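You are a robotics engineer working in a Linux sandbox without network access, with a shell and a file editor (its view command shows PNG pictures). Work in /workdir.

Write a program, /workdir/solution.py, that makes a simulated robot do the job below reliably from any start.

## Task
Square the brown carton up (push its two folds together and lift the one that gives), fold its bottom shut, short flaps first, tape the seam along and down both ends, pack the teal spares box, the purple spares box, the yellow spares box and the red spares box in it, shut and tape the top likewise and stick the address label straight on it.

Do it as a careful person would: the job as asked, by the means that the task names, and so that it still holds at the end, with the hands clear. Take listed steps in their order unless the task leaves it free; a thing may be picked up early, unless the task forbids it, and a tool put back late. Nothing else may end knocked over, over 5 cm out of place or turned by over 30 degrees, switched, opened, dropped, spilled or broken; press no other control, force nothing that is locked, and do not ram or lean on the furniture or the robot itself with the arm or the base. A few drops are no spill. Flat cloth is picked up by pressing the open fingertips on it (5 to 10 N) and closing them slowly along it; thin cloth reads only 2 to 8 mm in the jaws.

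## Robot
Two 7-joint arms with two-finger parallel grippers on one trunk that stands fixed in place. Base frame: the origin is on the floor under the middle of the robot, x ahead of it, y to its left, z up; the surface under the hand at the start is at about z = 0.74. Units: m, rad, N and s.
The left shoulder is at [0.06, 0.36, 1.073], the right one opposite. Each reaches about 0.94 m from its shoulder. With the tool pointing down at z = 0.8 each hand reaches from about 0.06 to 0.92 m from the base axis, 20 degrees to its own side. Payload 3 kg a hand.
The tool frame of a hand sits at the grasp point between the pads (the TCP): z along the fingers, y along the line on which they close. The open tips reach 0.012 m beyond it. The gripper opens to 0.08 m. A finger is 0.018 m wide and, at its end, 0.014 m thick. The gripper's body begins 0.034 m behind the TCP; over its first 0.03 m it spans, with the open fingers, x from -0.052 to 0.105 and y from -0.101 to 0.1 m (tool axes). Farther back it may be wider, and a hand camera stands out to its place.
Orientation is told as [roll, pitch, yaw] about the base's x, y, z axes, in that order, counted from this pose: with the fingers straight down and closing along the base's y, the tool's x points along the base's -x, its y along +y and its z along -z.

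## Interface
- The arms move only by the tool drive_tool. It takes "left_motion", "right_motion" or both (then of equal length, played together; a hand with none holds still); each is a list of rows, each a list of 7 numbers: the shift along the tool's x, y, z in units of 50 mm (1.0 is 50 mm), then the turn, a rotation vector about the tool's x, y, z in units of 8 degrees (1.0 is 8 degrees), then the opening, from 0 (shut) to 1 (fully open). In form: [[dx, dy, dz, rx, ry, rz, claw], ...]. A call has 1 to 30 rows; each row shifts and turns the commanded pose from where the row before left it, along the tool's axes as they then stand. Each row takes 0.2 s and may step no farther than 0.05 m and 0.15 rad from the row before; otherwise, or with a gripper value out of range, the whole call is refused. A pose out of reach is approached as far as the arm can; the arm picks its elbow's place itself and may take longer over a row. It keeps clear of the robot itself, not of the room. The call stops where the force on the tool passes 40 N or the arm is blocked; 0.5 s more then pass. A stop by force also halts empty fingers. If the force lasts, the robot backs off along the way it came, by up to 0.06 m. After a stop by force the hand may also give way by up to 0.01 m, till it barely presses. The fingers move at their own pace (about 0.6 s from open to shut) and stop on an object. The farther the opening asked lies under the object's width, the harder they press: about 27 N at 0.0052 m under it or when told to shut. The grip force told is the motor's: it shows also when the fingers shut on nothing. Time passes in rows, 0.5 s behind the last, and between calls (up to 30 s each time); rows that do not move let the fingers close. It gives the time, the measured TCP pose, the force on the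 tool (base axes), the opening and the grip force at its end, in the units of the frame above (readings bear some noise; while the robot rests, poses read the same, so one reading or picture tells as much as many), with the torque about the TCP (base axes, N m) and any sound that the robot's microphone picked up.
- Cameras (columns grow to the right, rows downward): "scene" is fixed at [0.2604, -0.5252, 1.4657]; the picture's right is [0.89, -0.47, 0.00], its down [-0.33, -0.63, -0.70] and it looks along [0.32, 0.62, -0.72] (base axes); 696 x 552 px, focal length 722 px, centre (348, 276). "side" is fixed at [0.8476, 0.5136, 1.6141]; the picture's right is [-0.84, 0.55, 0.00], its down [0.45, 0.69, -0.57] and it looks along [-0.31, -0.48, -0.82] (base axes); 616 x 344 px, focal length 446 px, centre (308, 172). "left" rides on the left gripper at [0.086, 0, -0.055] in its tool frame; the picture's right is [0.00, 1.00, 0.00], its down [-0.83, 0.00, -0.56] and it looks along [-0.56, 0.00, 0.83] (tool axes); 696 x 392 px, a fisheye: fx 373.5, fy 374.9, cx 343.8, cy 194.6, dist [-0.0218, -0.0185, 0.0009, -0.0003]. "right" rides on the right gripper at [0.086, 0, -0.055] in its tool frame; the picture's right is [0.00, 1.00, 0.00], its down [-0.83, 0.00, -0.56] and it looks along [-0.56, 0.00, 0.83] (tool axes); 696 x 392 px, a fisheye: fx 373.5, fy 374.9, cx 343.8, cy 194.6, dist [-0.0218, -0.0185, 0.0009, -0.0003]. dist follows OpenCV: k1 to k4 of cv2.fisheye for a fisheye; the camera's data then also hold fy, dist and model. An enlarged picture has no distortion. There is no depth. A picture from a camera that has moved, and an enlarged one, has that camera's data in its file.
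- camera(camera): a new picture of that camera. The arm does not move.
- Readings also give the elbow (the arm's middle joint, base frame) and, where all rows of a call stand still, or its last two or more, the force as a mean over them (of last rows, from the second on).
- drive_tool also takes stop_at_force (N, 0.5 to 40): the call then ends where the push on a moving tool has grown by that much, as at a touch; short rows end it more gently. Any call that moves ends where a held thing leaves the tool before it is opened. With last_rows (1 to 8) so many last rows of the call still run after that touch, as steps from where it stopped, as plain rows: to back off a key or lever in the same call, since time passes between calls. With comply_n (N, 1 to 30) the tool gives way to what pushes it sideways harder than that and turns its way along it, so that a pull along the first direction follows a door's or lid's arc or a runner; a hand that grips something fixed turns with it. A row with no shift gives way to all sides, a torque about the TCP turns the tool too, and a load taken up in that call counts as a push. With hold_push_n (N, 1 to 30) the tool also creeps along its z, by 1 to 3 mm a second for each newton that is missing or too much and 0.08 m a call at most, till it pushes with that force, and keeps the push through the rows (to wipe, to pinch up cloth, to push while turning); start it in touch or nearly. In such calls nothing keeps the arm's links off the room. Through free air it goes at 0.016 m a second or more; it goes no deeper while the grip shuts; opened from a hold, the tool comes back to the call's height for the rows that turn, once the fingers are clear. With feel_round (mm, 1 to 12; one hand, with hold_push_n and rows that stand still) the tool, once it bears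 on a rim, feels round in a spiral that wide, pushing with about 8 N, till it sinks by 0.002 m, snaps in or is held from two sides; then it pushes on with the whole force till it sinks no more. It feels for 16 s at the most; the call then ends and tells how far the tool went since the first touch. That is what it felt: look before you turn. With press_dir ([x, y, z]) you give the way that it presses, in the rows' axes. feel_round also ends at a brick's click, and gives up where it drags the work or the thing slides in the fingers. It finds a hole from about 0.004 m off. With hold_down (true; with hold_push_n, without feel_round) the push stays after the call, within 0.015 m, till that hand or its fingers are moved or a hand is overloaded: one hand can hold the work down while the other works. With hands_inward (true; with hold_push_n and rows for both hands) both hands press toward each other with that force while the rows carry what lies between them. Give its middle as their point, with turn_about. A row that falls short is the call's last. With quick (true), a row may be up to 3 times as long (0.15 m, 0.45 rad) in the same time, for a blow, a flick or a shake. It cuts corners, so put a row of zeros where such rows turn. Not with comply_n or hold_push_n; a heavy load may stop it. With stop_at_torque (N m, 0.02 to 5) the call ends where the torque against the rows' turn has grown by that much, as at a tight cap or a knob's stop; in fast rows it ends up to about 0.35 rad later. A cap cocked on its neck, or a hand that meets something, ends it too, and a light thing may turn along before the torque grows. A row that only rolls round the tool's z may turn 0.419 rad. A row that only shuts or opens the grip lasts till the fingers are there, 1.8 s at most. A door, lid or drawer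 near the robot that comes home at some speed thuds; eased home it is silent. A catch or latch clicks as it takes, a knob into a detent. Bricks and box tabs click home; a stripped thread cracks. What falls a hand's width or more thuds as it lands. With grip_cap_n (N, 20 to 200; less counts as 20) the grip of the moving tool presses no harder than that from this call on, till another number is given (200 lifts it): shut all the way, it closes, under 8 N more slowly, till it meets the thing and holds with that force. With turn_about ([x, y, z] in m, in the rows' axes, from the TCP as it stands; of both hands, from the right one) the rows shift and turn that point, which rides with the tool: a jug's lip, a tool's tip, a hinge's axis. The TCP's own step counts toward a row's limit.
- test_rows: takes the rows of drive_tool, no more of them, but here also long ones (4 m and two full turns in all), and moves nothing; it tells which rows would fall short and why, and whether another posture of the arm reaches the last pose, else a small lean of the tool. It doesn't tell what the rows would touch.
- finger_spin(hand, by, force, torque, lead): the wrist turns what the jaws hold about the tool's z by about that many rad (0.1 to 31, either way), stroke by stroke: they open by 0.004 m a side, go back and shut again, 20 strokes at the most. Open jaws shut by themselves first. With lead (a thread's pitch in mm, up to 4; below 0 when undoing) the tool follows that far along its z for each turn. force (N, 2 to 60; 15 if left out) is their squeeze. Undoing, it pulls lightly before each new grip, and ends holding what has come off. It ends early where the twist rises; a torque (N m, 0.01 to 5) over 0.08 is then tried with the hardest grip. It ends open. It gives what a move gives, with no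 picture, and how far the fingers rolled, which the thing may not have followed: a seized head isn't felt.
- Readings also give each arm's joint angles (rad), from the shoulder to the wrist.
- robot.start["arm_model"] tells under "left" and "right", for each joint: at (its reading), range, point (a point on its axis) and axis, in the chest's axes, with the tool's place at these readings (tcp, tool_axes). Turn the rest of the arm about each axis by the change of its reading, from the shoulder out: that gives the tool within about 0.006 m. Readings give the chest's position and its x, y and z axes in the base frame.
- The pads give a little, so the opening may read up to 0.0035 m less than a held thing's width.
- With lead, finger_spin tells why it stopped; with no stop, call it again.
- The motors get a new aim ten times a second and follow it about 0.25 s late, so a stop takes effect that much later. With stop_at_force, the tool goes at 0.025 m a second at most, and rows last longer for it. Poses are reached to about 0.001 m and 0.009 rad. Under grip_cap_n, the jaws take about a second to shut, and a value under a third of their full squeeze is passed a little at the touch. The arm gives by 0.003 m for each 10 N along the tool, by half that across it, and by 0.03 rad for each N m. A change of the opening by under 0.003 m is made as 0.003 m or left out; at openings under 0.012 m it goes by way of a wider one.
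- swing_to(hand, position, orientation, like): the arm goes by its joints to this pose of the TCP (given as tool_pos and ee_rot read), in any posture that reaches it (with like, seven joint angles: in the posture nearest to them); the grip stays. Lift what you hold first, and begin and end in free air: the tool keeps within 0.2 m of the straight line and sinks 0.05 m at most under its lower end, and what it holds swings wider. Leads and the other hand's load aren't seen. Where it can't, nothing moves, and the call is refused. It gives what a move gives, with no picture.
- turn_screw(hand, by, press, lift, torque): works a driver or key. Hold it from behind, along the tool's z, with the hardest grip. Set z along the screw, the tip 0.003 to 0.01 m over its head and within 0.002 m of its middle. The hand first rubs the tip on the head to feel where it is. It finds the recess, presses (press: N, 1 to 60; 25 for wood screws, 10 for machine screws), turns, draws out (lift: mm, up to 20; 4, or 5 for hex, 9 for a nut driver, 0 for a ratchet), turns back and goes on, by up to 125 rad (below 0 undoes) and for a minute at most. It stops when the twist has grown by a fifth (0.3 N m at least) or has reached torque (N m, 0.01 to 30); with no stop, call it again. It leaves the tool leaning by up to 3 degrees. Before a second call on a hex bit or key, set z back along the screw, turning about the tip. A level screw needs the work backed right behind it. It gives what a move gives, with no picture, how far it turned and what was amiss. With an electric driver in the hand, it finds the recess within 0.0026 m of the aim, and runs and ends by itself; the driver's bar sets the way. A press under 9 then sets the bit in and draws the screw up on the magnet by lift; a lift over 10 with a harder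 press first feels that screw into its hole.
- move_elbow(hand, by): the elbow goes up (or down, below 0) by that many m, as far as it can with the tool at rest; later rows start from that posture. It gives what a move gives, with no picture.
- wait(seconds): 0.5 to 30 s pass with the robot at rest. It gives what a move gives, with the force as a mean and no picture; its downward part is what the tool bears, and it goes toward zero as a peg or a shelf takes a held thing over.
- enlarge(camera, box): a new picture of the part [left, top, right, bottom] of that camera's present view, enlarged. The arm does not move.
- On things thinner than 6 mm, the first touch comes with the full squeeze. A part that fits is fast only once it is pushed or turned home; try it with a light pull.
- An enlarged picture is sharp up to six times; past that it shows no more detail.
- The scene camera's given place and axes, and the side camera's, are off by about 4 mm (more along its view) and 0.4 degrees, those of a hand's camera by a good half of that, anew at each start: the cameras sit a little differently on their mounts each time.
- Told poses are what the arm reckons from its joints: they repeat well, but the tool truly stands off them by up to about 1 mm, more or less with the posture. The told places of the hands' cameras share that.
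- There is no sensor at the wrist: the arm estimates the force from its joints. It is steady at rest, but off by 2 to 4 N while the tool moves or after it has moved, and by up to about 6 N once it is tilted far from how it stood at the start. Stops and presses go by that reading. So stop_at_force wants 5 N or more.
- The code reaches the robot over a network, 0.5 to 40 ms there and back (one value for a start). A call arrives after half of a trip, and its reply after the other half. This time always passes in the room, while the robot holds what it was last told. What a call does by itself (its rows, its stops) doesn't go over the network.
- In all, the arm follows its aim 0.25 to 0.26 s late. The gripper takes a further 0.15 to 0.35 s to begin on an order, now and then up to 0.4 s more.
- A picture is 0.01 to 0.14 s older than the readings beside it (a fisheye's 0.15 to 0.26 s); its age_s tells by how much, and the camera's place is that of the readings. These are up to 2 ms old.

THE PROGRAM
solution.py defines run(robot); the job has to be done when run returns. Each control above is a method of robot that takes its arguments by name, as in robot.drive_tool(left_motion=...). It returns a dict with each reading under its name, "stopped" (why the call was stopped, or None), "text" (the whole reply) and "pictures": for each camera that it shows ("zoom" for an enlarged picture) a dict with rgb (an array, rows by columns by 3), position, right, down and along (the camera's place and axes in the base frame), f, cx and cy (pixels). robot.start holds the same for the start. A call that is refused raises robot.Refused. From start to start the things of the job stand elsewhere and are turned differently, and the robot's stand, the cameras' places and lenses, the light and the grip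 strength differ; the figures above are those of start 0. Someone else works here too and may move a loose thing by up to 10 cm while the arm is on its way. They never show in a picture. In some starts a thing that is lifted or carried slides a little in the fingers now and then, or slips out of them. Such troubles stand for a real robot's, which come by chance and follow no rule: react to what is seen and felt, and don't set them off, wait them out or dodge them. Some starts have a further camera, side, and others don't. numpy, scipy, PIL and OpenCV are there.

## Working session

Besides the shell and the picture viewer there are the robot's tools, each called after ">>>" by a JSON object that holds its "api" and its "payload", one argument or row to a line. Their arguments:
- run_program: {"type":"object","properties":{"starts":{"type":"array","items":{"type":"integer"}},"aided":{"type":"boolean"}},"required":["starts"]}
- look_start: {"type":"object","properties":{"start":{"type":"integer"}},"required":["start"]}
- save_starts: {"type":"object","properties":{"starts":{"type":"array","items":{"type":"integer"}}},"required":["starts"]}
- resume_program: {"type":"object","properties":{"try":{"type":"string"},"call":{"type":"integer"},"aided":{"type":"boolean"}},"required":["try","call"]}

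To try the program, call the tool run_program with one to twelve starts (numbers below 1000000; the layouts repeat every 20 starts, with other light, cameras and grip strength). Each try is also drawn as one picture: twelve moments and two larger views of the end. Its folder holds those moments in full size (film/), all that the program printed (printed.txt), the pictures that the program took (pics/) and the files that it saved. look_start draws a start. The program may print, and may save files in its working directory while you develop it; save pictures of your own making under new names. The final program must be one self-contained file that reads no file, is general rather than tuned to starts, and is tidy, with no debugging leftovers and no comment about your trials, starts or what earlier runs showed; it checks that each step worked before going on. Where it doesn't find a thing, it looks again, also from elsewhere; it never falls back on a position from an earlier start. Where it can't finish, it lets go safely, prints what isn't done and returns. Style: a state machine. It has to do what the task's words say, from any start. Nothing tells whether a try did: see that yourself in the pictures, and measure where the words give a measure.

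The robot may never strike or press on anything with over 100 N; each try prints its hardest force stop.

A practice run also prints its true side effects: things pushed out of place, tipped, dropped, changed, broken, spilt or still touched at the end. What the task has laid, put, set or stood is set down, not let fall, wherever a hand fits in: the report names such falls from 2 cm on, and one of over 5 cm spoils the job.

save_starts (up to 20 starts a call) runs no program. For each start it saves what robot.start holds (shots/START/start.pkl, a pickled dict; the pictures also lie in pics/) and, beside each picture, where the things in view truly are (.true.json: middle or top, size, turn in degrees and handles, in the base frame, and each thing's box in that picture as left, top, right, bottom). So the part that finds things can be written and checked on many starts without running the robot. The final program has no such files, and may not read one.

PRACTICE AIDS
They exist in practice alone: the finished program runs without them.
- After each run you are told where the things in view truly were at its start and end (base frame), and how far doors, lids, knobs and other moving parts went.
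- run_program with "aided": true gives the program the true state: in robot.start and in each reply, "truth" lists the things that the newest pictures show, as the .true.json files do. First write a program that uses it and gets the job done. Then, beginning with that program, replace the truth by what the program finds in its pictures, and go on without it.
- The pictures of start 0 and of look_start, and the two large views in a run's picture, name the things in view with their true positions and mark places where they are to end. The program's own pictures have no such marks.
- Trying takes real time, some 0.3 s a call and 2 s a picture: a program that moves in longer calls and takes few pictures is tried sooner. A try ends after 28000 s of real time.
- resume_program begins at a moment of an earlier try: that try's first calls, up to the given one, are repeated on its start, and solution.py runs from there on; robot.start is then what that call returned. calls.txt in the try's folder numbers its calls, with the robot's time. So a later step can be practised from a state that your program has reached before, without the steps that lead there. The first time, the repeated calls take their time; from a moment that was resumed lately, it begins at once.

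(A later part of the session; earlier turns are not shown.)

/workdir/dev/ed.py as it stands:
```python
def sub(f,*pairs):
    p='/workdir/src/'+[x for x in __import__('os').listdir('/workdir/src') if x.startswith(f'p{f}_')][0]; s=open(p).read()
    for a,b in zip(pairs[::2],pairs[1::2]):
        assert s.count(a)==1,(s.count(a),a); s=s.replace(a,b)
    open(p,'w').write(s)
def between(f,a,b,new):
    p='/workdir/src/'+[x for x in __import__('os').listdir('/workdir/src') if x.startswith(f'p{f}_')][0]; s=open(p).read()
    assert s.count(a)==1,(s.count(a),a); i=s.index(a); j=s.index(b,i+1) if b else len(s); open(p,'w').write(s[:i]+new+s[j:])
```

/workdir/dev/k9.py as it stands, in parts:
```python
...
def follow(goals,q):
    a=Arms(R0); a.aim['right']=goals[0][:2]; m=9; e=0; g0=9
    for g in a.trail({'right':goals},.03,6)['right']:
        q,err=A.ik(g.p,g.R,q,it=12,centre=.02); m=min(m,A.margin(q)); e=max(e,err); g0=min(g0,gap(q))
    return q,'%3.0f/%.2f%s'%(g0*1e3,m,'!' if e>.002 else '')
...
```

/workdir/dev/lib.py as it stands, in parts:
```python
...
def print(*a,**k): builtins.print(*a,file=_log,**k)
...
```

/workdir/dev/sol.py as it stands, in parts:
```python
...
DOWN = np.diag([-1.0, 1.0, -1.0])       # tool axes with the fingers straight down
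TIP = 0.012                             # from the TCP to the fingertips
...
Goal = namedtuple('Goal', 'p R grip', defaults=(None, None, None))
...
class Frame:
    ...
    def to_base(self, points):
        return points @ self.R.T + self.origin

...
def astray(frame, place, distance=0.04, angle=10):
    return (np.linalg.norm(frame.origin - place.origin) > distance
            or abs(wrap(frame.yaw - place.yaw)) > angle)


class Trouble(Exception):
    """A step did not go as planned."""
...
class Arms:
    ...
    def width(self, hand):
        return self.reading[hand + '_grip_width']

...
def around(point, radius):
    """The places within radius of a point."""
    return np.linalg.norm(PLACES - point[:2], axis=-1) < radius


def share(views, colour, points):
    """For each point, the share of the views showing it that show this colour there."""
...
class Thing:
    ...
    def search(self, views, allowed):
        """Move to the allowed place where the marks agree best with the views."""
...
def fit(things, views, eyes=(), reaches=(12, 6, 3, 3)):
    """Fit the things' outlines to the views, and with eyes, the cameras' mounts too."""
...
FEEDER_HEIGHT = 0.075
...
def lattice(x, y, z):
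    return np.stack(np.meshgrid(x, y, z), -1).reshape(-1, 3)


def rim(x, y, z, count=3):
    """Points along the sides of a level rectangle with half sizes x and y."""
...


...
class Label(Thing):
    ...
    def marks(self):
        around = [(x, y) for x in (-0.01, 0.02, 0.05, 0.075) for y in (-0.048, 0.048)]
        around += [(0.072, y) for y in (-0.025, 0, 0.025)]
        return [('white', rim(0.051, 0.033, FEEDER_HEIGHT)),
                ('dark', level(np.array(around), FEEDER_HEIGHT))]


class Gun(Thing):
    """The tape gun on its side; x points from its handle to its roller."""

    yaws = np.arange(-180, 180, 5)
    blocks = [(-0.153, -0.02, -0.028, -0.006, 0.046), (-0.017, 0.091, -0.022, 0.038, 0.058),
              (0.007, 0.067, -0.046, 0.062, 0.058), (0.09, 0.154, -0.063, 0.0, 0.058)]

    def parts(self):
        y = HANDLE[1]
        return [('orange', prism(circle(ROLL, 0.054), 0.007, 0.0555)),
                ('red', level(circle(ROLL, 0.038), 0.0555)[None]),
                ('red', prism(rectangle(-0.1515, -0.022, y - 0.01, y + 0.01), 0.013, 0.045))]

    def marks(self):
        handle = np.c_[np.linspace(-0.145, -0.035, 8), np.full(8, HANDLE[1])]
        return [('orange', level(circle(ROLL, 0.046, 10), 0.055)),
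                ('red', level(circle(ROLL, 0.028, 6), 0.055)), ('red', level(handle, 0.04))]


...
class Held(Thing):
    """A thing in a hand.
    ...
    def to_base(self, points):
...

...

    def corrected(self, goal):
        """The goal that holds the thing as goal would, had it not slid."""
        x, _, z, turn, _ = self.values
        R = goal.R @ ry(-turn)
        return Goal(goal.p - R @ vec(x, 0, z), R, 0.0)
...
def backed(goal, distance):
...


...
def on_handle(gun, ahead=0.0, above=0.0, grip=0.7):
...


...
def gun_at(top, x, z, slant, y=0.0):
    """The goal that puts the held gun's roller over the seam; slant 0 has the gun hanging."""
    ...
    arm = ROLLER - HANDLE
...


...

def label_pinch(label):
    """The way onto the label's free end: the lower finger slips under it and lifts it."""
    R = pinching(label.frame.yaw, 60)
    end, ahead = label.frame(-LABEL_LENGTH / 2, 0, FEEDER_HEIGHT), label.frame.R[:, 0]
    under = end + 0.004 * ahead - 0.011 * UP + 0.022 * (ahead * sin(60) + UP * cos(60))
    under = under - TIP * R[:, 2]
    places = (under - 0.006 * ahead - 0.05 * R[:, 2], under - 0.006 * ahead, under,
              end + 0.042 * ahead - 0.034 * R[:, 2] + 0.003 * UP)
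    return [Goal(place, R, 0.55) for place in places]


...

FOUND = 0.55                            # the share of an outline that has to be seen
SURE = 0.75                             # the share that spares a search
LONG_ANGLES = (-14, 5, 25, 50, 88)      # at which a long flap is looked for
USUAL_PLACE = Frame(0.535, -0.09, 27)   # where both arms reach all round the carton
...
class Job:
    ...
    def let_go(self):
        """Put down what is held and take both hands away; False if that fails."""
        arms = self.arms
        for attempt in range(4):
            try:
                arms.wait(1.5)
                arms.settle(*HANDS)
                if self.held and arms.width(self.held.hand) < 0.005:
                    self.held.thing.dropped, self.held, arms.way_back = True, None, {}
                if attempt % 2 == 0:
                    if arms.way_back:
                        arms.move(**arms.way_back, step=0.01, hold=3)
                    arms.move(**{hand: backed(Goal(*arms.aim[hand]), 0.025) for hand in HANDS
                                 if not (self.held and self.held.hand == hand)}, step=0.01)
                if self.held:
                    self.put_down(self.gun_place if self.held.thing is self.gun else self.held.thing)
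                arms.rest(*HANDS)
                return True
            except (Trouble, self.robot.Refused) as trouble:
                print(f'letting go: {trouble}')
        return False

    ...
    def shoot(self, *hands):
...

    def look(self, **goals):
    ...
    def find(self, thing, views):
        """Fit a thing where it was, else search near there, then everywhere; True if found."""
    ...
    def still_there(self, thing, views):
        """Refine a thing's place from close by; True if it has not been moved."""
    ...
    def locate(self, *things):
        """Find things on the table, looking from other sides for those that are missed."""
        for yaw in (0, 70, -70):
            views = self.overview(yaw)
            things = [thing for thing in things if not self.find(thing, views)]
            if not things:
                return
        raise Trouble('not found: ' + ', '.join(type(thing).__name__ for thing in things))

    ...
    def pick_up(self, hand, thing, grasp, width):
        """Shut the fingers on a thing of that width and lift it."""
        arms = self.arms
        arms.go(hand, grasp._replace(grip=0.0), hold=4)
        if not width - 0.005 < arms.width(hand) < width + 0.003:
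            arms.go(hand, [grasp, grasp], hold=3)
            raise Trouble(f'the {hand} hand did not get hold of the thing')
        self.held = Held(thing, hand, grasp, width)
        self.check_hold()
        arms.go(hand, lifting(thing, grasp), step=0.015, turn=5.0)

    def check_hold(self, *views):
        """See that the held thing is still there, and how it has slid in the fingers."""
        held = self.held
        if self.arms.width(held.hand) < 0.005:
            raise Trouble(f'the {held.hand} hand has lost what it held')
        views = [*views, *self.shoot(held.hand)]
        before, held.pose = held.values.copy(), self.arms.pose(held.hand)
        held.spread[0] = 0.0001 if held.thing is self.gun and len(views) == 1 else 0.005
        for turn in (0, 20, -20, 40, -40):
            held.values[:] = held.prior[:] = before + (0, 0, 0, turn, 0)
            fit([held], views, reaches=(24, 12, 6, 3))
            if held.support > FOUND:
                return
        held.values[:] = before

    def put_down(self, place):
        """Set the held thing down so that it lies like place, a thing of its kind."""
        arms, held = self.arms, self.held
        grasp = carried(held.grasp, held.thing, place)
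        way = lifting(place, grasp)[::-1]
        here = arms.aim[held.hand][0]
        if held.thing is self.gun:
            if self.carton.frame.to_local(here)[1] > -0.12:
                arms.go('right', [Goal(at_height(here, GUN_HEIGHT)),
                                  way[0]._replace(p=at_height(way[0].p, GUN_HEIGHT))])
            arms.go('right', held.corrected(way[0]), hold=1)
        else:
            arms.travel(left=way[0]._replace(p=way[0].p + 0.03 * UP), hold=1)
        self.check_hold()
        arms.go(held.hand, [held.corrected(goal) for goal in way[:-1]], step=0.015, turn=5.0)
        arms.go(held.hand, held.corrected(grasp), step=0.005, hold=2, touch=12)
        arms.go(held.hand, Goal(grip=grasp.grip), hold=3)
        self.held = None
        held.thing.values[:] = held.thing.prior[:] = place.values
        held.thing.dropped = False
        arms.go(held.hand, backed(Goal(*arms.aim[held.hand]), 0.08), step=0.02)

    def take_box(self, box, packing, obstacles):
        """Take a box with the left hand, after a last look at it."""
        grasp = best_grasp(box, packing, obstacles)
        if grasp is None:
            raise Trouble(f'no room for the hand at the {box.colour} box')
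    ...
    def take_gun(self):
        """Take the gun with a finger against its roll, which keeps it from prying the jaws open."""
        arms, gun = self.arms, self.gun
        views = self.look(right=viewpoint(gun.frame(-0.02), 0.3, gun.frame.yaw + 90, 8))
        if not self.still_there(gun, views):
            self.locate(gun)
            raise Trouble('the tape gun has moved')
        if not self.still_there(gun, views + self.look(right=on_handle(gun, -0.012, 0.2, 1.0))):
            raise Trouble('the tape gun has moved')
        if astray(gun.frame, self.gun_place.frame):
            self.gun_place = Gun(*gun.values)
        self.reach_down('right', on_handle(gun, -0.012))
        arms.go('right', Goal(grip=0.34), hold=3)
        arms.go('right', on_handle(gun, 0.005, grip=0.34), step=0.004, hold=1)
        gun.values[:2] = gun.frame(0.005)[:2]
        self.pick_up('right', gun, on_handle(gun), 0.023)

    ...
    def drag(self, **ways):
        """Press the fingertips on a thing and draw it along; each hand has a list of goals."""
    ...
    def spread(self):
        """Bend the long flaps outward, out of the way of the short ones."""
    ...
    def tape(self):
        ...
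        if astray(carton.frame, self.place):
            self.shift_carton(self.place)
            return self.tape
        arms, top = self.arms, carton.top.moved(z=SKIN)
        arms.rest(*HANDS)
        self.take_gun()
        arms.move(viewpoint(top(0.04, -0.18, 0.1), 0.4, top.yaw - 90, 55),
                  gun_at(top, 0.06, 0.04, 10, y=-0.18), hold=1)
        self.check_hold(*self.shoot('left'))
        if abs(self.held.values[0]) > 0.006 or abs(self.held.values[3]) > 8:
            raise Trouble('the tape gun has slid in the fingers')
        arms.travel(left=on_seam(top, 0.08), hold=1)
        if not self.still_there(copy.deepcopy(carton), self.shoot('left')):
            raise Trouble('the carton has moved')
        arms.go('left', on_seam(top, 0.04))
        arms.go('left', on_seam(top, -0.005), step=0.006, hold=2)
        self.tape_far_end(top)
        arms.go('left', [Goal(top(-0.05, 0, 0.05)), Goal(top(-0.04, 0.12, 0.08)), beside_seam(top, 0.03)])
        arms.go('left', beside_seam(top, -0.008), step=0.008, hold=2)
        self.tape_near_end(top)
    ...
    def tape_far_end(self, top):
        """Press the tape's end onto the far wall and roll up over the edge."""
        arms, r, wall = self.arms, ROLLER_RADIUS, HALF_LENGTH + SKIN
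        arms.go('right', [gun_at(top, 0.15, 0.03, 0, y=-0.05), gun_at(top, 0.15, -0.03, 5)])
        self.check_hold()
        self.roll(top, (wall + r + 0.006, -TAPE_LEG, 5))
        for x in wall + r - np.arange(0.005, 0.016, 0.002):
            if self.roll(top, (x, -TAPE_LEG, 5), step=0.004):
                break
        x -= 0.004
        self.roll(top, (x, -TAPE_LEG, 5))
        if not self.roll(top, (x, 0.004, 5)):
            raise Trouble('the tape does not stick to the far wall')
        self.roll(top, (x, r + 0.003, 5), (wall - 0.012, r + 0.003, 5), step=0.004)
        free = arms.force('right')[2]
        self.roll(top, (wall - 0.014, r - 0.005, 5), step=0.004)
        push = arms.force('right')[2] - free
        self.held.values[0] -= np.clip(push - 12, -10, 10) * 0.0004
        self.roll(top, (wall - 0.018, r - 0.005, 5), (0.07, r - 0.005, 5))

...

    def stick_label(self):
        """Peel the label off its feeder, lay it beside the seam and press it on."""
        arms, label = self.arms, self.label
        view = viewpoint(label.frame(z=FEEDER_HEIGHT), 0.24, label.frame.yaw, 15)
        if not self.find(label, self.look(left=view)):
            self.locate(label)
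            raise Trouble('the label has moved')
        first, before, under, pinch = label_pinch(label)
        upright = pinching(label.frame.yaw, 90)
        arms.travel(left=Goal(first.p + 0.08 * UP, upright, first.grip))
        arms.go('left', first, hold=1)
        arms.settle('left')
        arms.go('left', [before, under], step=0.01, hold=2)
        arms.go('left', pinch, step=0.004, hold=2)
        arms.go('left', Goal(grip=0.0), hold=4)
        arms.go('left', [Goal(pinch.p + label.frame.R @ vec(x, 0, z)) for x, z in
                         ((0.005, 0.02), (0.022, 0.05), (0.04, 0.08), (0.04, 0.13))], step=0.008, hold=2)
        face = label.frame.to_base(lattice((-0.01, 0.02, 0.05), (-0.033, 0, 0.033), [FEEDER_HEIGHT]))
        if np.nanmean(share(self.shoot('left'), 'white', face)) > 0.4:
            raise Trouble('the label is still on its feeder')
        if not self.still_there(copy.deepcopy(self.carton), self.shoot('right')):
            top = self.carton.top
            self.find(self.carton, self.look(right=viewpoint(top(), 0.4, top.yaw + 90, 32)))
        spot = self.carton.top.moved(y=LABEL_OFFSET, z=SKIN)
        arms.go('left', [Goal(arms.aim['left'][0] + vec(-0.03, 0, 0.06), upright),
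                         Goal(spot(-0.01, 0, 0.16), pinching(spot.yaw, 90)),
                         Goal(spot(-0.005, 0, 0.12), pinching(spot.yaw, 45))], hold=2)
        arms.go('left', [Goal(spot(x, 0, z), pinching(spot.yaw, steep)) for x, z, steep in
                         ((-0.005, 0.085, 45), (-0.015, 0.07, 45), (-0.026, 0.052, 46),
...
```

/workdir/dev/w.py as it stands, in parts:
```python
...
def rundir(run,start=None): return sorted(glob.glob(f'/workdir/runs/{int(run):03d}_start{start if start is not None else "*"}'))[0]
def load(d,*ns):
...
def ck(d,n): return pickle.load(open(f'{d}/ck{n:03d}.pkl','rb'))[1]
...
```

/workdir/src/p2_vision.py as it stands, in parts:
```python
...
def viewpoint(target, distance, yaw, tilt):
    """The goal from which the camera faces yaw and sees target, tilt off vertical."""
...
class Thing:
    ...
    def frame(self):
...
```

View /workdir/v/m.png

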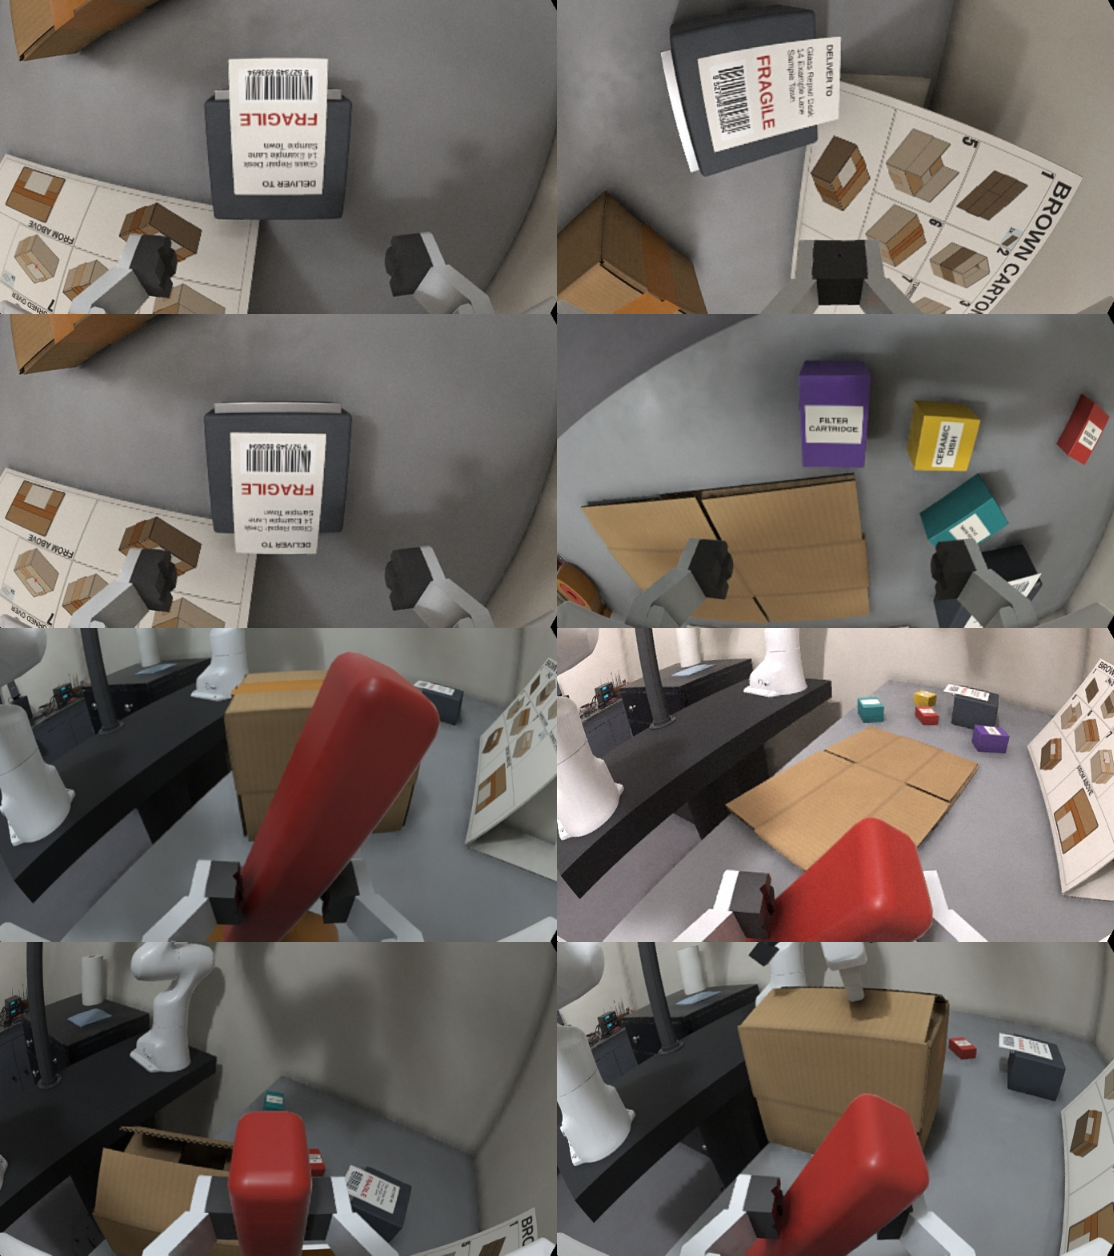

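```bash
cd /workdir; sed -n 95,298p src/p2_vision.py
```

```text
    def project(self, points):
        pic, mount = self.picture, self.eye.values
        q = (points - pic['position']) @ self.axes - mount[:3]
        q = q - np.cross(np.radians(mount[3:]), q)
        radius = np.maximum(np.hypot(q[..., 0], q[..., 1]), 1e-9)
        angle = np.minimum(np.arctan2(radius, q[..., 2]), 1.4)
        angle = angle * np.polyval([*pic['dist'][::-1], 1], angle ** 2)
        scale = (angle / radius)[..., None] * (pic['f'], pic['fy'])
        return q[..., :2] * scale + (pic['cx'], pic['cy'])

    def cover(self, faces):
        """Where in the picture these faces lie."""
        steps = np.linspace(0, 1, 6, endpoint=False)[:, None]
        rims = faces[:, :, None] + steps * (np.roll(faces, -1, 1) - faces)[:, :, None]
        covered = np.zeros(self.rgb.shape[:2], np.uint8)
        for rim in self.project(rims.reshape(len(faces), -1, 3)):
            cv2.fillPoly(covered, [np.round(rim * 16).astype(np.int32)], 1, shift=4)
        return covered.astype(np.float32)

    def mask(self, colour):
        """How much each pixel has this colour: 1 or more where it has."""
        if colour not in self.masks:
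            if colour == 'white':
                mask = self.light / 0.3
            elif colour == 'dim':
                mask = 1 - self.light / 0.3
            elif colour == 'dark':
                mask = np.clip(-self.light / 0.35, 0, 1) * (self.saturation < 0.2)
            else:
                hue, tolerance, least, most = COLOURS[colour]
                mask = ((abs(wrap(self.hue - hue)) < tolerance)
                        & (self.saturation > least) & (self.saturation < most))
            self.masks[colour] = mask.astype(np.float32)
        return self.masks[colour]


def around(point, radius):
    """The places within radius of a point."""
    return np.linalg.norm(PLACES - point[:2], axis=-1) < radius


def share(views, colour, points):
    """For each point, the share of the views showing it that show this colour there."""
    hits, seen = 0.0, 0.0
    for view in views:
        uv = view.project(points)
        shown = sample(view.open, uv)
        hits = hits + shown * np.clip(sample(view.mask(colour), uv), 0, 1)
        seen = seen + shown
    return np.where(seen > 0.5, hits / np.maximum(seen, 0.5), np.nan)


class Thing:
    """A solid on the table. Its values are x, y, yaw and those that shape it."""

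    yaws = np.arange(-90, 90, 5)
    shape = ()                          # (usual value, spread) of the further values

    def __init__(self, x=0.0, y=0.0, yaw=0.0):
        self.values = vec(x, y, yaw, *[usual for usual, _ in self.shape])
        self.prior = self.values.copy()
        self.spread = vec(0.02, 0.02, 10, *[spread for _, spread in self.shape])
        self.support = 0.0              # the share of its outline that was found
        self.base = TABLE               # the height of what it stands on
        self.dropped = False
        self.failed_grasps = []

    @property
    def frame(self):
        return Frame(*self.values[:3], self.base)

    def parts(self):
        """[(colour, faces)] in its own frame."""
        raise NotImplementedError

    def marks(self):
        """[(colour, points)]: where it shows which colour, to search by."""
        raise NotImplementedError

    def search(self, views, allowed):
        """Move to the allowed place where the marks agree best with the views."""
        maps, marks = {}, []
        for colour, points in self.marks():
            for point in points:
                key = colour, round(point[2] / 0.005) * 0.005
                if key not in maps:
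                    plane = np.dstack([GRID, np.full(GRID.shape[:2], self.base + key[1])])
                    maps[key] = np.nan_to_num(share(views, colour, plane), nan=0.4)
                marks.append((maps[key], point))
        rows, columns = PLACES.shape[:2]
        self.values[3:] = self.prior[3:]
        best = -1.0
        for yaw in self.yaws:
            total = np.zeros((rows, columns), np.float32)
            for found, point in marks:
                i, j = np.round(rz(yaw) @ point / CELL).astype(int)[:2] + BORDER
                total += found[i:i + rows, j:j + columns]
            total = cv2.blur(total, (3, 3)) * allowed / len(marks)
            cell = np.unravel_index(total.argmax(), total.shape)
            if total[cell] > best:
                best = total[cell]
                self.values[:3] = self.prior[:3] = *PLACES[cell], yaw


def agreement(thing, views):
    """In pixels, how far the thing's silhouette covers its colour and nothing else."""
    return sum(np.vdot(view.cover(thing.frame.to_base(faces)) * view.open,
                       np.minimum(view.mask(colour), 1) - 0.5)
               for view in views for colour, faces in thing.parts())


def try_values(thing, views, which, choices, margin=0.0):
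    """Give some of a thing's values the choice that agrees clearly better with the views."""
    best, best_score = thing.values[which].copy(), agreement(thing, views) + margin
    for choice in choices:
        thing.values[which] = choice
        score = agreement(thing, views)
        if score > best_score:
            best, best_score = choice, score
            thing.prior[which] = choice
    thing.values[which] = best


class Outline:
    """Points of one part's outline, matched to the edges that a view shows."""

    def __init__(self, thing, part, view, reach):
        self.thing, self.part, self.view = thing, part, view
        colour, faces = thing.parts()[part]
        faces = thing.frame.to_base(faces)
        corners = faces.shape[1]
        ends = view.project(faces)
        counts = (np.linalg.norm(np.roll(ends, -1, 1) - ends, axis=-1) // 6 + 1).astype(int)
        self.first = np.repeat(np.arange(counts.size), counts.ravel())
        self.second = self.first // corners * corners + (self.first + 1) % corners
        self.along = np.concatenate([(np.arange(n) + 0.5) / n for n in counts.ravel()])[:, None]
        uv = self.pixels()
        run = self.pixels(0.01) - uv
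        normal = run[:, ::-1] * (1, -1) / (np.linalg.norm(run, axis=1, keepdims=True) + 1e-9)
        covered = view.cover(faces)
        ahead, behind = (sample(covered, uv + 2.5 * s * normal) for s in (1, -1))
        self.normal = normal * np.sign(behind - ahead)[:, None]
        lines = uv[:, None] + np.arange(-reach - 3, reach + 4)[:, None] * self.normal[:, None]
        shown = (abs(behind - ahead) > 0.9) & (sample(view.open, lines).min(axis=1) > 0.99)
        self.shown = int(shown.sum())
        profile = sample(view.mask(colour), lines)
        n = 2 * reach + 1
        fall = sum(profile[:, k:k + n] - profile[:, k + 4:k + 4 + n] for k in range(3)) / 3
        offsets = np.arange(-reach, reach + 1)
        nearness = np.minimum(fall, 1) + 0.1 * fall - 0.25 * abs(offsets) / (reach + 3)
        self.edge = uv + offsets[nearness.argmax(axis=1), None] * self.normal
        for _ in range(2):
            self.edge = self.edge + self.halfway(self.edge)[:, None] * self.normal
        keep = shown & (fall.max(axis=1) > 0.5)
        for name in ('first', 'second', 'along', 'normal', 'edge'):
            setattr(self, name, getattr(self, name)[keep])

    def halfway(self, uv):
        """How far out from uv the colour is halfway between inside and outside."""
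        line = uv[:, None] + np.linspace(-2.5, 2.5, 11)[:, None] * self.normal[:, None]
        shades = sample(self.view.rgb, line)
        shades = shades - shades[:, -1:]
        inside = shades[:, :1]
        amount = (shades * inside).sum(-1) / ((inside ** 2).sum(-1) + 1e-3)
        return 5.5 * np.clip(amount, 0, 1).mean(axis=1) - 2.75

    def pixels(self, further=0.0):
        corners = self.thing.frame.to_base(self.thing.parts()[self.part][1]).reshape(-1, 3)
        a, b = corners[self.first], corners[self.second]
        return self.view.project(a + (self.along + further) * (b - a))

    def errors(self):
        return ((self.pixels() - self.edge) * self.normal).sum(axis=1)


def fit(things, views, eyes=(), reaches=(12, 6, 3, 3)):
    """Fit the things' outlines to the views, and with eyes, the cameras' mounts too."""
    unknowns = [(owner, k) for owner in (*things, *eyes) for k in range(len(owner.values))]
    for reach in reaches:
        outlines = [Outline(thing, part, view, reach) for thing in things
                    for part in range(len(thing.parts())) for view in views]
        matched = [outline for outline in outlines if len(outline.edge)]
        for _ in range(2 if matched else 0):
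            errors = [outline.errors() for outline in matched]
            slopes = []
            for owner, k in unknowns:
                owner.values[k] += 0.01 * owner.spread[k]
                slopes.append(np.concatenate([
                    o.errors() - e if owner in (o.thing, o.view.eye) else 0 * e
                    for o, e in zip(matched, errors)]) / 0.01)
                owner.values[k] -= 0.01 * owner.spread[k]
            slopes, errors = np.array(slopes), np.concatenate(errors)
            weights = 0.3 / (1 + (errors / (0.35 * reach)) ** 2)
            pull = vec(*[(o.prior[k] - o.values[k]) / o.spread[k] for o, k in unknowns])
            steps = np.linalg.solve((slopes * weights) @ slopes.T + np.eye(len(unknowns)),
                                    pull - slopes @ (weights * errors))
            for (owner, k), step in zip(unknowns, steps):
                owner.values[k] += step * owner.spread[k]
    for thing in things:
        own = [outline for outline in outlines if outline.thing is thing]
        thing.support = sum(len(o.edge) for o in own) / max(sum(o.shown for o in own), 20)
```

```bash
cd /workdir/dev; cat > t.py <<'E'
from w import *
ims=[]
for st,n,c in ((50,(136,137),118),(50,(137,),118),(50,(143,),118),(50,(157,),118),(28,(268,),218),(36,(35,),16),(58,None,None)):
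    d=rundir(106,st)
    if n is None:
        import re
        m=re.search(r'\[(\d+)\|\d+s\] tape\n(.*?)\n\[',open(d+'/log.txt').read(),re.S); c=int(m[1]); n=(int(re.findall(r'(\d+) held',m[2])[1]),)
    vs,T=load(d,*n); gun=ck(d,c)['gun']
    pose=pickle.load(open(f'{d}/view{n[-1]:03d}.pkl','rb'))[3]
    out=[]
    for x in (0,-.02,-.04,-.06,-.08,-.1):
        h=Held(gun,'right',on_handle(gun),.023); h.pose=pose; h.spread[0]=.01
        h.values[0]=h.prior[0]=x; t=time.time(); fit([h],vs,reaches=(24,12,6,3)); out.append((round(h.support,2),*np.round(h.values*[1e3,1e3,1e3,1,1]).astype(int).tolist()))
    print(st,n,vs[-1].width if hasattr(vs[-1],'width') else '',out,round(time.time()-t,2))
E
python3 t.py
```

```text
50 (136, 137)  [(0.13, 0, -1, 13, -10, 1), (0.14, -13, -2, 11, -1, 2), (0.23, -31, -1, 8, -10, 0), (0.61, -93, 0, 4, 1, 0), (0.67, -93, 0, 3, 1, 0), (0.67, -93, 0, 3, 1, 0)] 0.06
50 (137,)  [(0.02, 0, 0, 0, -2, -1), (0.09, -21, 0, 1, -7, 1), (0.1, -40, 0, 1, -6, 1), (0.1, -60, 0, 0, -6, 1), (0.11, -83, 0, 2, -17, 0), (0.84, -93, 0, -3, -2, 0)] 0.03
50 (143,)  [(0.13, -9, 0, 4, -13, -1), (0.18, -24, 0, 2, -16, -1), (0.19, -42, 0, 1, -13, -1), (0.21, -61, 0, 1, -10, -1), (0.21, -81, 0, 1, -10, 0), (0.91, -92, 0, -2, -2, 0)] 0.03
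50 (157,)  [(0.0, 0, 0, -1, 1, 0), (0.01, -20, 0, 0, -1, -1), (0.02, -40, 0, 0, -1, 0), (0.0, -60, 0, 0, 2, 1), (0.14, -87, 0, 0, -2, 3), (0.12, -113, 0, 1, -8, 2)] 0.03
28 (268,)  [(0.0, 0, 0, 0, 2, 0), (0.04, -27, 0, -4, -3, 1), (0.02, -39, 0, 0, 0, 0), (0.0, -61, 0, 0, 1, -1), (0.08, -80, 0, 0, -1, 3), (0.3, -104, 0, -1, 0, 1)] 0.03
36 (35,)  [(0.01, 0, 0, 0, -1, 0), (0.02, -20, 0, 0, 2, 1), (0.0, -40, 0, 0, 0, 0), (0.0, -60, 0, 0, 3, 1), (0.02, -79, 0, 0, 0, 1), (0.0, -98, 0, -1, 1, -6)] 0.04
58 (194,)  [(0.95, 4, 0, 0, 1, 0), (0.88, -20, 0, 0, 0, 0), (0.9, -40, 0, 0, 0, 0), (0.39, -55, 0, 0, 0, 0), (0.0, -74, 0, 1, -17, 0), (0.0, -85, 0, -2, 14, 0)] 0.03
```

```bash
cd /workdir; grep -h -E '(held|SLID) Gun' runs/{093,096,106}_*/log.txt | grep -oE 's[01]\.[0-9]+' | sort | uniq -c | awk '{printf "%s:%s ",$2,$1}'; echo; cd dev; cat > e.py <<'E'
from ed import *
between(5,"    def check_hold(self","    def put_down(",'''    def check_hold(self, *views):
        """See that the held thing is still there, and how it has slid in the fingers."""
        hand = self.held.hand
        if self.arms.width(hand) < 0.005:
            raise Trouble(f'the {hand} hand has lost what it held')
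        self.held.follow([*views, *self.shoot(hand)], self.arms.pose(hand))

    def check_gun_hold(self, *views):
        self.check_hold(*views)
        held = self.held
        if held.support < FOUND or abs(held.values[0]) > 0.006 or abs(held.values[3]) > 8:
            raise Trouble('the tape gun has slid in the fingers')

''')
sub(3,'''    def corrected(self, goal):''','''    def follow(self, views, pose):
        """Fit it to views taken with the hand at pose. It stays as it was if that fails."""
        self.pose, before = pose, self.values.copy()
        guesses = [(0, turn) for turn in (0, 20, -20, 40, -40)]
        long_handle = isinstance(self.thing, Gun)       # one view shows no short slide along it
        if long_handle:
            guesses += [(x - before[0], 0) for x in np.arange(-0.12, 0, 0.01)]
        for slide, turn in guesses:
            self.values[:] = self.prior[:] = before + (slide, 0, 0, turn, 0)
            self.spread[0] = 0.0001 if long_handle and len(views) == 1 and not slide else 0.005
            fit([self], views, reaches=(24, 12, 6, 3))
            if self.support > FOUND:
                return
        self.values[:] = before

    def corrected(self, goal):''')
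sub(5,"""FOUND = 0.55                            # the share of an outline that has to be seen
SURE = 0.75                             # the share that spares a search
""","",
"""        self.check_hold(*self.shoot('left'))
        if abs(self.held.values[0]) > 0.006 or abs(self.held.values[3]) > 8:
            raise Trouble('the tape gun has slid in the fingers')
""","""        self.check_gun_hold(*self.shoot('left'))
""",
"""gun_at(top, 0.15, -0.03, 5)])
        self.check_hold()
""","""gun_at(top, 0.15, -0.03, 5)])
        self.check_gun_hold()
""",
"""            arms.go('right', held.corrected(way[0]), hold=1)
""","""            self.check_hold()
            arms.go('right', held.corrected(way[0]), hold=1)
""",
"""        held.thing.dropped = False
        arms.go(held.hand, backed(Goal(*arms.aim[held.hand]), 0.08), step=0.02)
""","""        arms.go(held.hand, backed(Goal(*arms.aim[held.hand]), 0.08), step=0.02)
        held.thing.dropped = held.thing is self.gun and not self.still_there(self.gun, self.view_gun())

    def view_gun(self):
        return self.look(right=viewpoint(self.gun.frame(-0.02), 0.3, self.gun.frame.yaw + 90, 8))
""",
"""        views = self.look(right=viewpoint(gun.frame(-0.02), 0.3, gun.frame.yaw + 90, 8))
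""","""        views = self.view_gun()
""",
"""        raise Trouble('not found: ' +""","""        for thing in things:
            thing.dropped = isinstance(thing, (Box, Gun))
        raise Trouble('not found: ' +""",
"""                if attempt % 2 == 0:
""","""                for hand in HANDS:
                    if arms.width(hand) > arms.grip[hand] * OPENING + 0.005 and not self.held:
                        arms.go(hand, Goal(grip=min(arms.width(hand) / OPENING + 0.2, 1.0)), hold=3)
                if attempt % 2 == 0:
""")
E
python3 e.py; sed -n 1,30p ../src/p2_vision.py
```

```text
s0.02:1 s0.03:1 s0.14:1 s0.16:1 s0.17:1 s0.59:1 s0.60:2 s0.63:1 s0.64:2 s0.65:1 s0.66:1 s0.67:8 s0.68:17 s0.69:8 s0.70:8 s0.71:2 s0.78:1 s0.81:2 s0.83:2 s0.85:3 s0.86:2 s0.87:4 s0.88:4 s0.89:6 s0.90:10 s0.91:5 s0.92:2 s0.93:16 s0.94:42 s0.95:163 s0.96:29 
# -------------------------------------------------------------------- vision

CAMERA = vec(0.086, 0.0, -0.055)        # a hand's camera in its tool frame
CAMERA_TILT = 34.3

COLOURS = {                             # hue, its tolerance, least and most saturation
    'brown': (-58, 13, 0.20, 0.70),
    'orange': (-60, 12, 0.47, 9.0),
    'yellow': (-79, 9, 0.30, 9.0),
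    'red': (-5, 20, 0.20, 9.0),
    'teal': (178, 25, 0.12, 9.0),
    'purple': (64, 22, 0.18, 9.0),
}

CELL = 0.004                            # the grid on which things are searched
GRID = np.stack(np.meshgrid(np.arange(0.05, 1.15, CELL), np.arange(-0.85, 0.85, CELL),
                            indexing='ij'), -1)
BORDER = 56                             # cells round the grid that hold no thing's middle
PLACES = GRID[BORDER:-BORDER, BORDER:-BORDER]


def viewpoint(target, distance, yaw, tilt):
    """The goal from which the camera faces yaw and sees target, tilt off vertical."""
    R = rz(yaw) @ ry(CAMERA_TILT - 5 - tilt) @ DOWN
    sight = rz(yaw) @ vec(sin(tilt), 0, -cos(tilt))
    return Goal(target - distance * sight - R @ CAMERA, R, 1.0)


def sample(image, uv):
    maps = uv.reshape(len(uv), -1, 2).astype(np.float32)
```

```bash
cd /workdir/dev; cat > e.py <<'E'
from ed import *
sub(2,"""CELL = 0.004  ""","""FOUND = 0.55                            # the share of an outline that has to be seen
SURE = 0.75                             # the share that spares a search

CELL = 0.004  """)
sub(5,"held.support < FOUND or abs","held.support < 0.4 or abs",
"""    def stick_label(self):
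        \"\"\"Peel the label off its feeder, lay it beside the seam and press it on.\"\"\"
        arms, label = self.arms, self.label
        view = viewpoint(label.frame(z=FEEDER_HEIGHT), 0.24, label.frame.yaw, 15)
        if not self.find(label, self.look(left=view)):
            self.locate(label)
            raise Trouble('the label has moved')
""","""    def view_label(self):
        frame = self.label.frame
        return self.look(left=viewpoint(frame(z=FEEDER_HEIGHT), 0.24, frame.yaw, 15))

    def slide_label_back(self):
        \"\"\"Draw a label that has fallen back on its feeder to where it lay, with its end free.\"\"\"
        label, views = self.label, self.view_label()
        fallen = FallenLabel(label)
        if label.feeder_shows(views) and self.find(fallen, views) and astray(fallen.frame, label.frame, 0.005, 5):
            self.drag(left=[on_label(fallen), on_label(label)])
            return self.slide_label_back
        return self.stick_label

    def stick_label(self):
        \"\"\"Peel the label off its feeder, lay it beside the seam and press it on.\"\"\"
        arms, label = self.arms, self.label
        if not self.find(label, self.view_label()):
            self.locate(label)
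            raise Trouble('the label has moved')
""",
"""            raise Trouble('the label is still on its feeder')
""","""            print('stick_label: the label is still on its feeder')
            return self.slide_label_back
""")
sub(3,'''class Gun(Thing):''','''    def feeder_shows(self, views):
        """True if the feeder's dark top is to be seen here, on both sides of the label."""
        points = self.frame.to_base(lattice((-0.03, 0.0, 0.04, 0.075), (-0.052, 0.052), [FEEDER_HEIGHT]))
        return np.nanmean(share(views, 'dark', points)) > 0.45


class FallenLabel(Label):
    """The label anywhere on its feeder, turned about as it was."""

    def __init__(self, label):
        super().__init__(*label.values)
        self.yaws = label.frame.yaw + np.arange(-40, 41, 4)

    def marks(self):
        return [('white', rim(0.051, 0.033, FEEDER_HEIGHT)), ('dim', rim(0.063, 0.044, FEEDER_HEIGHT))]


class Gun(Thing):''',"""FEEDER_HEIGHT))]


    def feeder""","""FEEDER_HEIGHT))]

    def feeder""")
sub(4,'''def label_pinch(label):''','''def on_label(label):
    """Both fingertips pressed on the label, near its free end."""
    return Goal(label.frame(-0.025, 0, FEEDER_HEIGHT + TIP - 0.002), label.frame.R @ DOWN, 0.4)


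def label_pinch(label):''')
E
python3 e.py; cd ..; dev/S "ck='/workdir/runs/106_start47/ck482.pkl',state='slide_label_back',watch=('drag',),cams=('left',)"; cd dev; cat > t.py <<'E'
from w import *
d=rundir(106,47); lab=ck(d,482)['label']
for n in (470,484):
    vs,T=load(d,n); f=FallenLabel(lab); f.search(vs,around(lab.values,.13)); fit([f],vs); print(lab.values,f.values,f.support,lab.feeder_shows(vs),np.nanmean(share(vs,'dark',lab.frame.to_base(lattice((-0.03, 0.0, 0.04, 0.075), (-0.052, 0.052), [FEEDER_HEIGHT])))))
E
python3 t.py
```

```text
[0.7119 0.1431 9.3224] [0.7119 0.1431 9.3198] 1.0 True 0.8925481
[0.7119 0.1431 9.3224] [0.76   0.1503 8.1983] 1.0 True 0.7814498
```

>>> {"api": "resume_program", "payload": {
  "try": "106_start47",
  "call": 482,
  "aided": true
}}

```text
start 47: the program ran to its end; ended at 1143 s after 60 calls; force stops 0; side effects: none; picture: runs/107_start47/film.png
truly, at the start (base frame, m): brown carton middle [0.482, 0.039, 0.742], turned -82.0 degrees; teal spares box middle [0.419, 0.385, 0.76], turned 49.0 degrees; brown carton inside top [0.438, 0.033, 0.823], turned -82.0 degrees; purple spares box middle [0.472, 0.277, 0.761], turned 3.0 degrees; yellow spares box middle [0.522, 0.43, 0.756], turned 39.0 degrees; red spares box middle [0.585, 0.273, 0.752], turned -96.0 degrees; address label middle [0.713, 0.142, 0.815], turned -81.0 degrees; brown carton back wall middle [0.503, -0.12, 0.751], turned to 178.0 degrees (shut 90.0, open 0.0); brown carton back bottom flap middle [0.413, -0.132, 0.751], turned to 0.0 degrees (shut 90.0, open 0.0); brown carton right wall middle [0.507, -0.15, 0.745], turned to 2.0 degrees (shut 90.0, open 0.0); brown carton back top flap middle [0.594, -0.108, 0.751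], turned to 0.0 degrees (shut 90.0, open 0.0); brown carton right bottom flap middle [0.42, -0.161, 0.745], turned to -0.0 degrees (shut 90.0, open 0.0); brown carton left wall middle [0.478, 0.069, 0.748], turned to 2.0 degrees (shut 90.0, open 0.0); brown carton right top flap middle [0.594, -0.138, 0.745], turned to -0.0 degrees (shut 90.0, open 0.0); brown carton front bottom flap middle [0.392, 0.027, 0.742], turned to 0.0 degrees (shut 90.0, open 0.0); brown carton left bottom flap middle [0.392, 0.057, 0.748], turned to 0.0 degrees (shut 90.0, open 0.0)
truly, at the end (base frame, m): brown carton middle [0.49, -0.017, 0.792], turned 28.0 degrees; teal spares box middle [0.547, -0.12, 0.764], turned 28.0 degrees; brown carton inside top [0.528, -0.09, 0.748], turned 28.0 degrees; purple spares box middle [0.513, -0.053, 0.765], turned -152.0 degrees; yellow spares box middle [0.548, -0.118, 0.8], turned 28.0 degrees; red spares box middle [0.511, -0.051, 0.798], turned 28.0 degrees; address label middle [0.76, 0.149, 0.815], turned -82.0 degrees; brown carton back top flap middle [0.552, -0.123, 0.843], turned to 90.2 degrees (shut 90.0, open 0.0); brown carton left top flap middle [0.467, -0.12, 0.839], turned to 90.3 degrees (shut 90.0, open 0.0); brown carton back wall middle [0.571, -0.159, 0.792], turned to 92.1 degrees (shut 90.0, open 0.0); red tape gun middle [0.541, -0.419, 0.769], turned 17.0 degrees; brown carton front top flap middle [0.509, -0.053, 0.843], turned to 90.3 degrees (shut 90.0, open 0.0); brown carton right top flap middle [0.594, -0.056, 0.838], turned to 91.4 degrees (shut 90.0, open 0.0); brown carton left wall middle [0.432, -0.141, 0.792], turned to 87.9 degrees (shut 90.0, open 0.0); brown carton back bottom flap middle [0.552,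 -0.123, 0.742], turned to 90.0 degrees (shut 90.0, open 0.0); brown carton left bottom flap middle [0.467, -0.12, 0.746], turned to 90.2 degrees (shut 90.0, open 0.0)
truly, parts that move: brown carton back wall turns from 90 (shut) to 0 (open) degrees: 178 at the start, 45 to 178 on the way, 92.1 at the end; brown carton back bottom flap turns from 90 (shut) to 0 (open) degrees: 0 at the start, -27.5 to 90.4 on the way, 90 at the end; brown carton right wall turns from 90 (shut) to 0 (open) degrees: 2 at the start, 2 to 135 on the way, 87.9 at the end; brown carton back top flap turns from 90 (shut) to 0 (open) degrees: 0 at the start, -36 to 90.3 on the way, 90.2 at the end; brown carton right bottom flap turns from 90 (shut) to 0 (open) degrees: -0 at the start, -0 to 150.2 on the way, 89.7 at the end; brown carton left wall turns from 90 (shut) to 0 (open) degrees: 2 at the start, 2 to 135 on the way, 87.9 at the end; brown carton right top flap turns from 90 (shut) to 0 (open) degrees: -0 at the start, -0 to 150.3 on the way, 91.4 at the end; brown carton front bottom flap turns from 90 (shut) to 0 (open) degrees: 0 at the start, -27.4 to 90.4 on the way, 90 at the end
Not done: stick the label on
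```

```bash
cd /workdir; dev/L | cut -c1-150; dev/T 107 47 482 500 | cut -c1-130
```

```text
== /workdir/runs/107_start47
[482|1062s] slide_label_back
   W 486 drag carton[0.49 -0.017 0.792] 28.0/90
   W 488 drag carton[0.49 -0.017 0.792] 28.0/90
   W 490 drag carton[0.49 -0.017 0.792] 28.0/90
   W 492 drag carton[0.49 -0.017 0.792] 28.0/90
[494|1078s] slide_label_back
   W 498 drag carton[0.49 -0.017 0.792] 28.0/90
   W 500 drag carton[0.49 -0.017 0.792] 28.0/90
   W 502 drag carton[0.49 -0.017 0.792] 28.0/90
   W 504 drag carton[0.49 -0.017 0.792] 28.0/90
[506|1095s] slide_label_back
   W 510 drag carton[0.49 -0.017 0.792] 28.0/90
   W 512 drag carton[0.49 -0.017 0.792] 28.0/90
   W 514 drag carton[0.49 -0.017 0.792] 28.0/90
   W 516 drag carton[0.49 -0.017 0.792] 28.0/90
[518|1111s] slide_label_back
   W 522 drag carton[0.49 -0.017 0.792] 28.0/90
   W 524 drag carton[0.49 -0.017 0.792] 28.0/90
   W 526 drag carton[0.49 -0.017 0.792] 28.0/90
   W 528 drag carton[0.49 -0.017 0.792] 28.0/90
[530|1127s] slide_label_back
   W 534 drag carton[0.49 -0.017 0.792] 28.0/90
   W 536 drag carton[0.49 -0.017 0.792] 28.0/90
   W 538 drag carton[0.49 -0.017 0.792] 28.0/90
   W 540 drag carton[0.49 -0.017 0.792] 28.0/90
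!! Not done: stick the label on
END done 6 {('lay_down', 1, 4): 3, ('slide_label_back', 2, 0): 6} 1143s
483 look:1481 L[.72 .145 .971] F[-.2 -.2 -.4] T[-.26 -.04 .01] w.0799 g.1  
485 drag:1713 L[.735 .147 .875] F[.6 -.2 .5] T[-.1 .0 -.07] w.032 g.1  
487 drag:1714 L[.734 .147 .832] F[.1 1.4 -.9] T[-.38 -.03 .01] w.032 g.1  
489 drag:1715 L[.689 .14 .827] F[5.4 2.4 5.0] T[-.31 .38 -.14] w.032 g.1  
491 drag:1716 L[.687 .14 .874] F[.1 .1 -.7] T[-.15 .1 -.08] w.032 g.0  
493 rest:269 L[.688 .14 1.069] F[.8 .3 .0] T[-.29 .07 .01] w.032 g.0  
494 rest:271 L[.54 .3 1.09] F[.8 -1.2 1.3] T[.06 .13 .02] w.032 g.1  
495 look:1481 L[.719 .144 .971] F[.5 .7 -.5] T[-.23 -.09 .08] w.0799 g.0  
497 drag:1713 L[.735 .146 .874] F[.1 1.0 -1.1] T[-.26 -.03 .04] w.032 g.0  
499 drag:1714 L[.735 .146 .832] F[.7 1.7 .4] T[-.28 .1 .03] w.032 g.1  
```

```bash
cd /workdir/dev; cat > e.py <<'E'
from ed import *
between(5,"    def view_label(self):","    def stick_label(self):","")
sub(5,"        if not self.find(label, self.view_label()):","""        view = viewpoint(label.frame(z=FEEDER_HEIGHT), 0.24, label.frame.yaw, 15)
        if not self.find(label, self.look(left=view)):""",
"""            print('stick_label: the label is still on its feeder')
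            return self.slide_label_back
""","""            raise Trouble('the label is still on its feeder')
""")
between(3,"    def feeder_shows(self","class Gun(Thing)","\n")
between(4,"def on_label(label)","def label_pinch","")
E
python3 e.py; cd ..; dev/S; grep -n -B3 -A3 'class Gun' dev/sol.py | head -12; grep -E '^\[.*(pack|spread)' runs/096_start29/log.txt | head; sed -n '/pack$/,$p' runs/096_start29/log.txt | grep -v -E ' find | area ' | cut -c1-200 | head -40
```

```text
740-                ('dark', level(np.array(around), FEEDER_HEIGHT))]
741-
742-
743:class Gun(Thing):
744-    """The tape gun on its side; x points from its handle to its roller."""
745-
746-    yaws = np.arange(-180, 180, 5)
[78|198s] spread
[252|582s] spread
[264|602s] pack
[283|638s] pack
[316|697s] pack
[335|733s] pack
[368|793s] pack
[389|834s] pack
[422|893s] pack
[264|602s] pack
    278 look:1327 drive_tool  stopped in row 26 (left hand): the arm was blocked (forearm on something outside); the commanded pos 
!! pack: stopped in row 26 (left hand): the arm was blocked (forearm on something outside); the commanded pose is now the measured one
    280 let_go:1309 drive_tool  stopped in row 4 (left hand): the arm was blocked (forearm on something outside); the commanded pose 
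!! letting go: stopped in row 4 (left hand): the arm was blocked (forearm on something outside); the commanded pose is now the measured one
[283|638s] pack
     298 near teal[0.356 0.342] [66.2] s1.00 err[-0.1 -0.4 0.2]
     302 held teal [-0.9 0.3 1.6 -0.4 -0.1] s1.00 true[-0.0 -0.0 -0.0] tilt0
    304 set_in:1858 drive_tool   ['left hand out of reach, approached as far as the arm can: row 26 (row 26: the arm would meet the other arm; short by 0.009 m and 0.035 rad)']
!! pack: a pose was out of reach
     309 held teal [-1.1 0.2 1.6 -0.1 0.0] s1.00 true[0.0 -0.0 -0.0] tilt0
[316|697s] pack
    330 look:1327 drive_tool  stopped in row 26 (left hand): the arm was blocked (forearm on something outside); the commanded pos 
!! pack: stopped in row 26 (left hand): the arm was blocked (forearm on something outside); the commanded pose is now the measured one
    332 let_go:1309 drive_tool  stopped in row 3 (left hand): the arm was blocked (forearm on something outside); the commanded pose 
!! letting go: stopped in row 3 (left hand): the arm was blocked (forearm on something outside); the commanded pose is now the measured one
[335|733s] pack
     350 near teal[0.355 0.342] [66.2] s1.00 err[-1.0 0.1 0.2]
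     354 held teal [-1.9 0.2 1.8 -0.0 0.3] s1.00 true[-1.0 0.0 0.0] tilt0
    356 set_in:1858 drive_tool   ['left hand out of reach, approached as far as the arm can: row 26 (row 26: the arm would meet the other arm; short by 0.012 m and 0.052 rad)']
!! pack: a pose was out of reach
     361 held teal [-1.7 0.5 1.3 -0.1 0.2] s1.00 true[-1.0 1.0 -1.0] tilt1
[368|793s] pack
    382 look:1327 drive_tool  stopped in row 26 (left hand): the arm was blocked (forearm on something outside); the commanded pos 
!! pack: stopped in row 26 (left hand): the arm was blocked (forearm on something outside); the commanded pose is now the measured one
    385 let_go:1310 drive_tool  stopped in row 3 (left hand): the arm was blocked; the commanded pose is now the measured one 
!! letting go: stopped in row 3 (left hand): the arm was blocked; the commanded pose is now the measured one
[389|834s] pack
     404 near teal[0.352 0.341] [66.1] s1.00 err[-0.3 -0.3 0.1]
     408 held teal [-2.1 0.1 1.8 -0.2 0.2] s1.00 true[-1.0 -0.0 -0.0] tilt0
    410 set_in:1858 drive_tool   ['left hand out of reach, approached as far as the arm can: row 26 (row 26: the arm would meet the other arm; short by 0.01 m and 0.052 rad)']
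!! pack: a pose was out of reach
     415 held teal [-2.1 0.4 1.8 -0.0 0.3] s1.00 true[-1.0 -0.0 0.0] tilt0
[422|893s] pack
    436 look:1327 drive_tool  stopped in row 26 (left hand): the arm was blocked (forearm on something outside); the commanded pos 
!! pack: stopped in row 26 (left hand): the arm was blocked (forearm on something outside); the commanded pose is now the measured one
    438 let_go:1309 drive_tool  stopped in row 2 (left hand): the arm was blocked (forearm on something outside); the commanded pose 
!! letting go: stopped in row 2 (left hand): the arm was blocked (forearm on something outside); the commanded pose is now the measured one
    440 rest:257 drive_tool  stopped in row 2 (left hand): the arm was blocked (forearm on something outside); the commanded pose 
!! letting go: stopped in row 2 (left hand): the arm was blocked (forearm on something outside); the commanded pose is now the measured one
```

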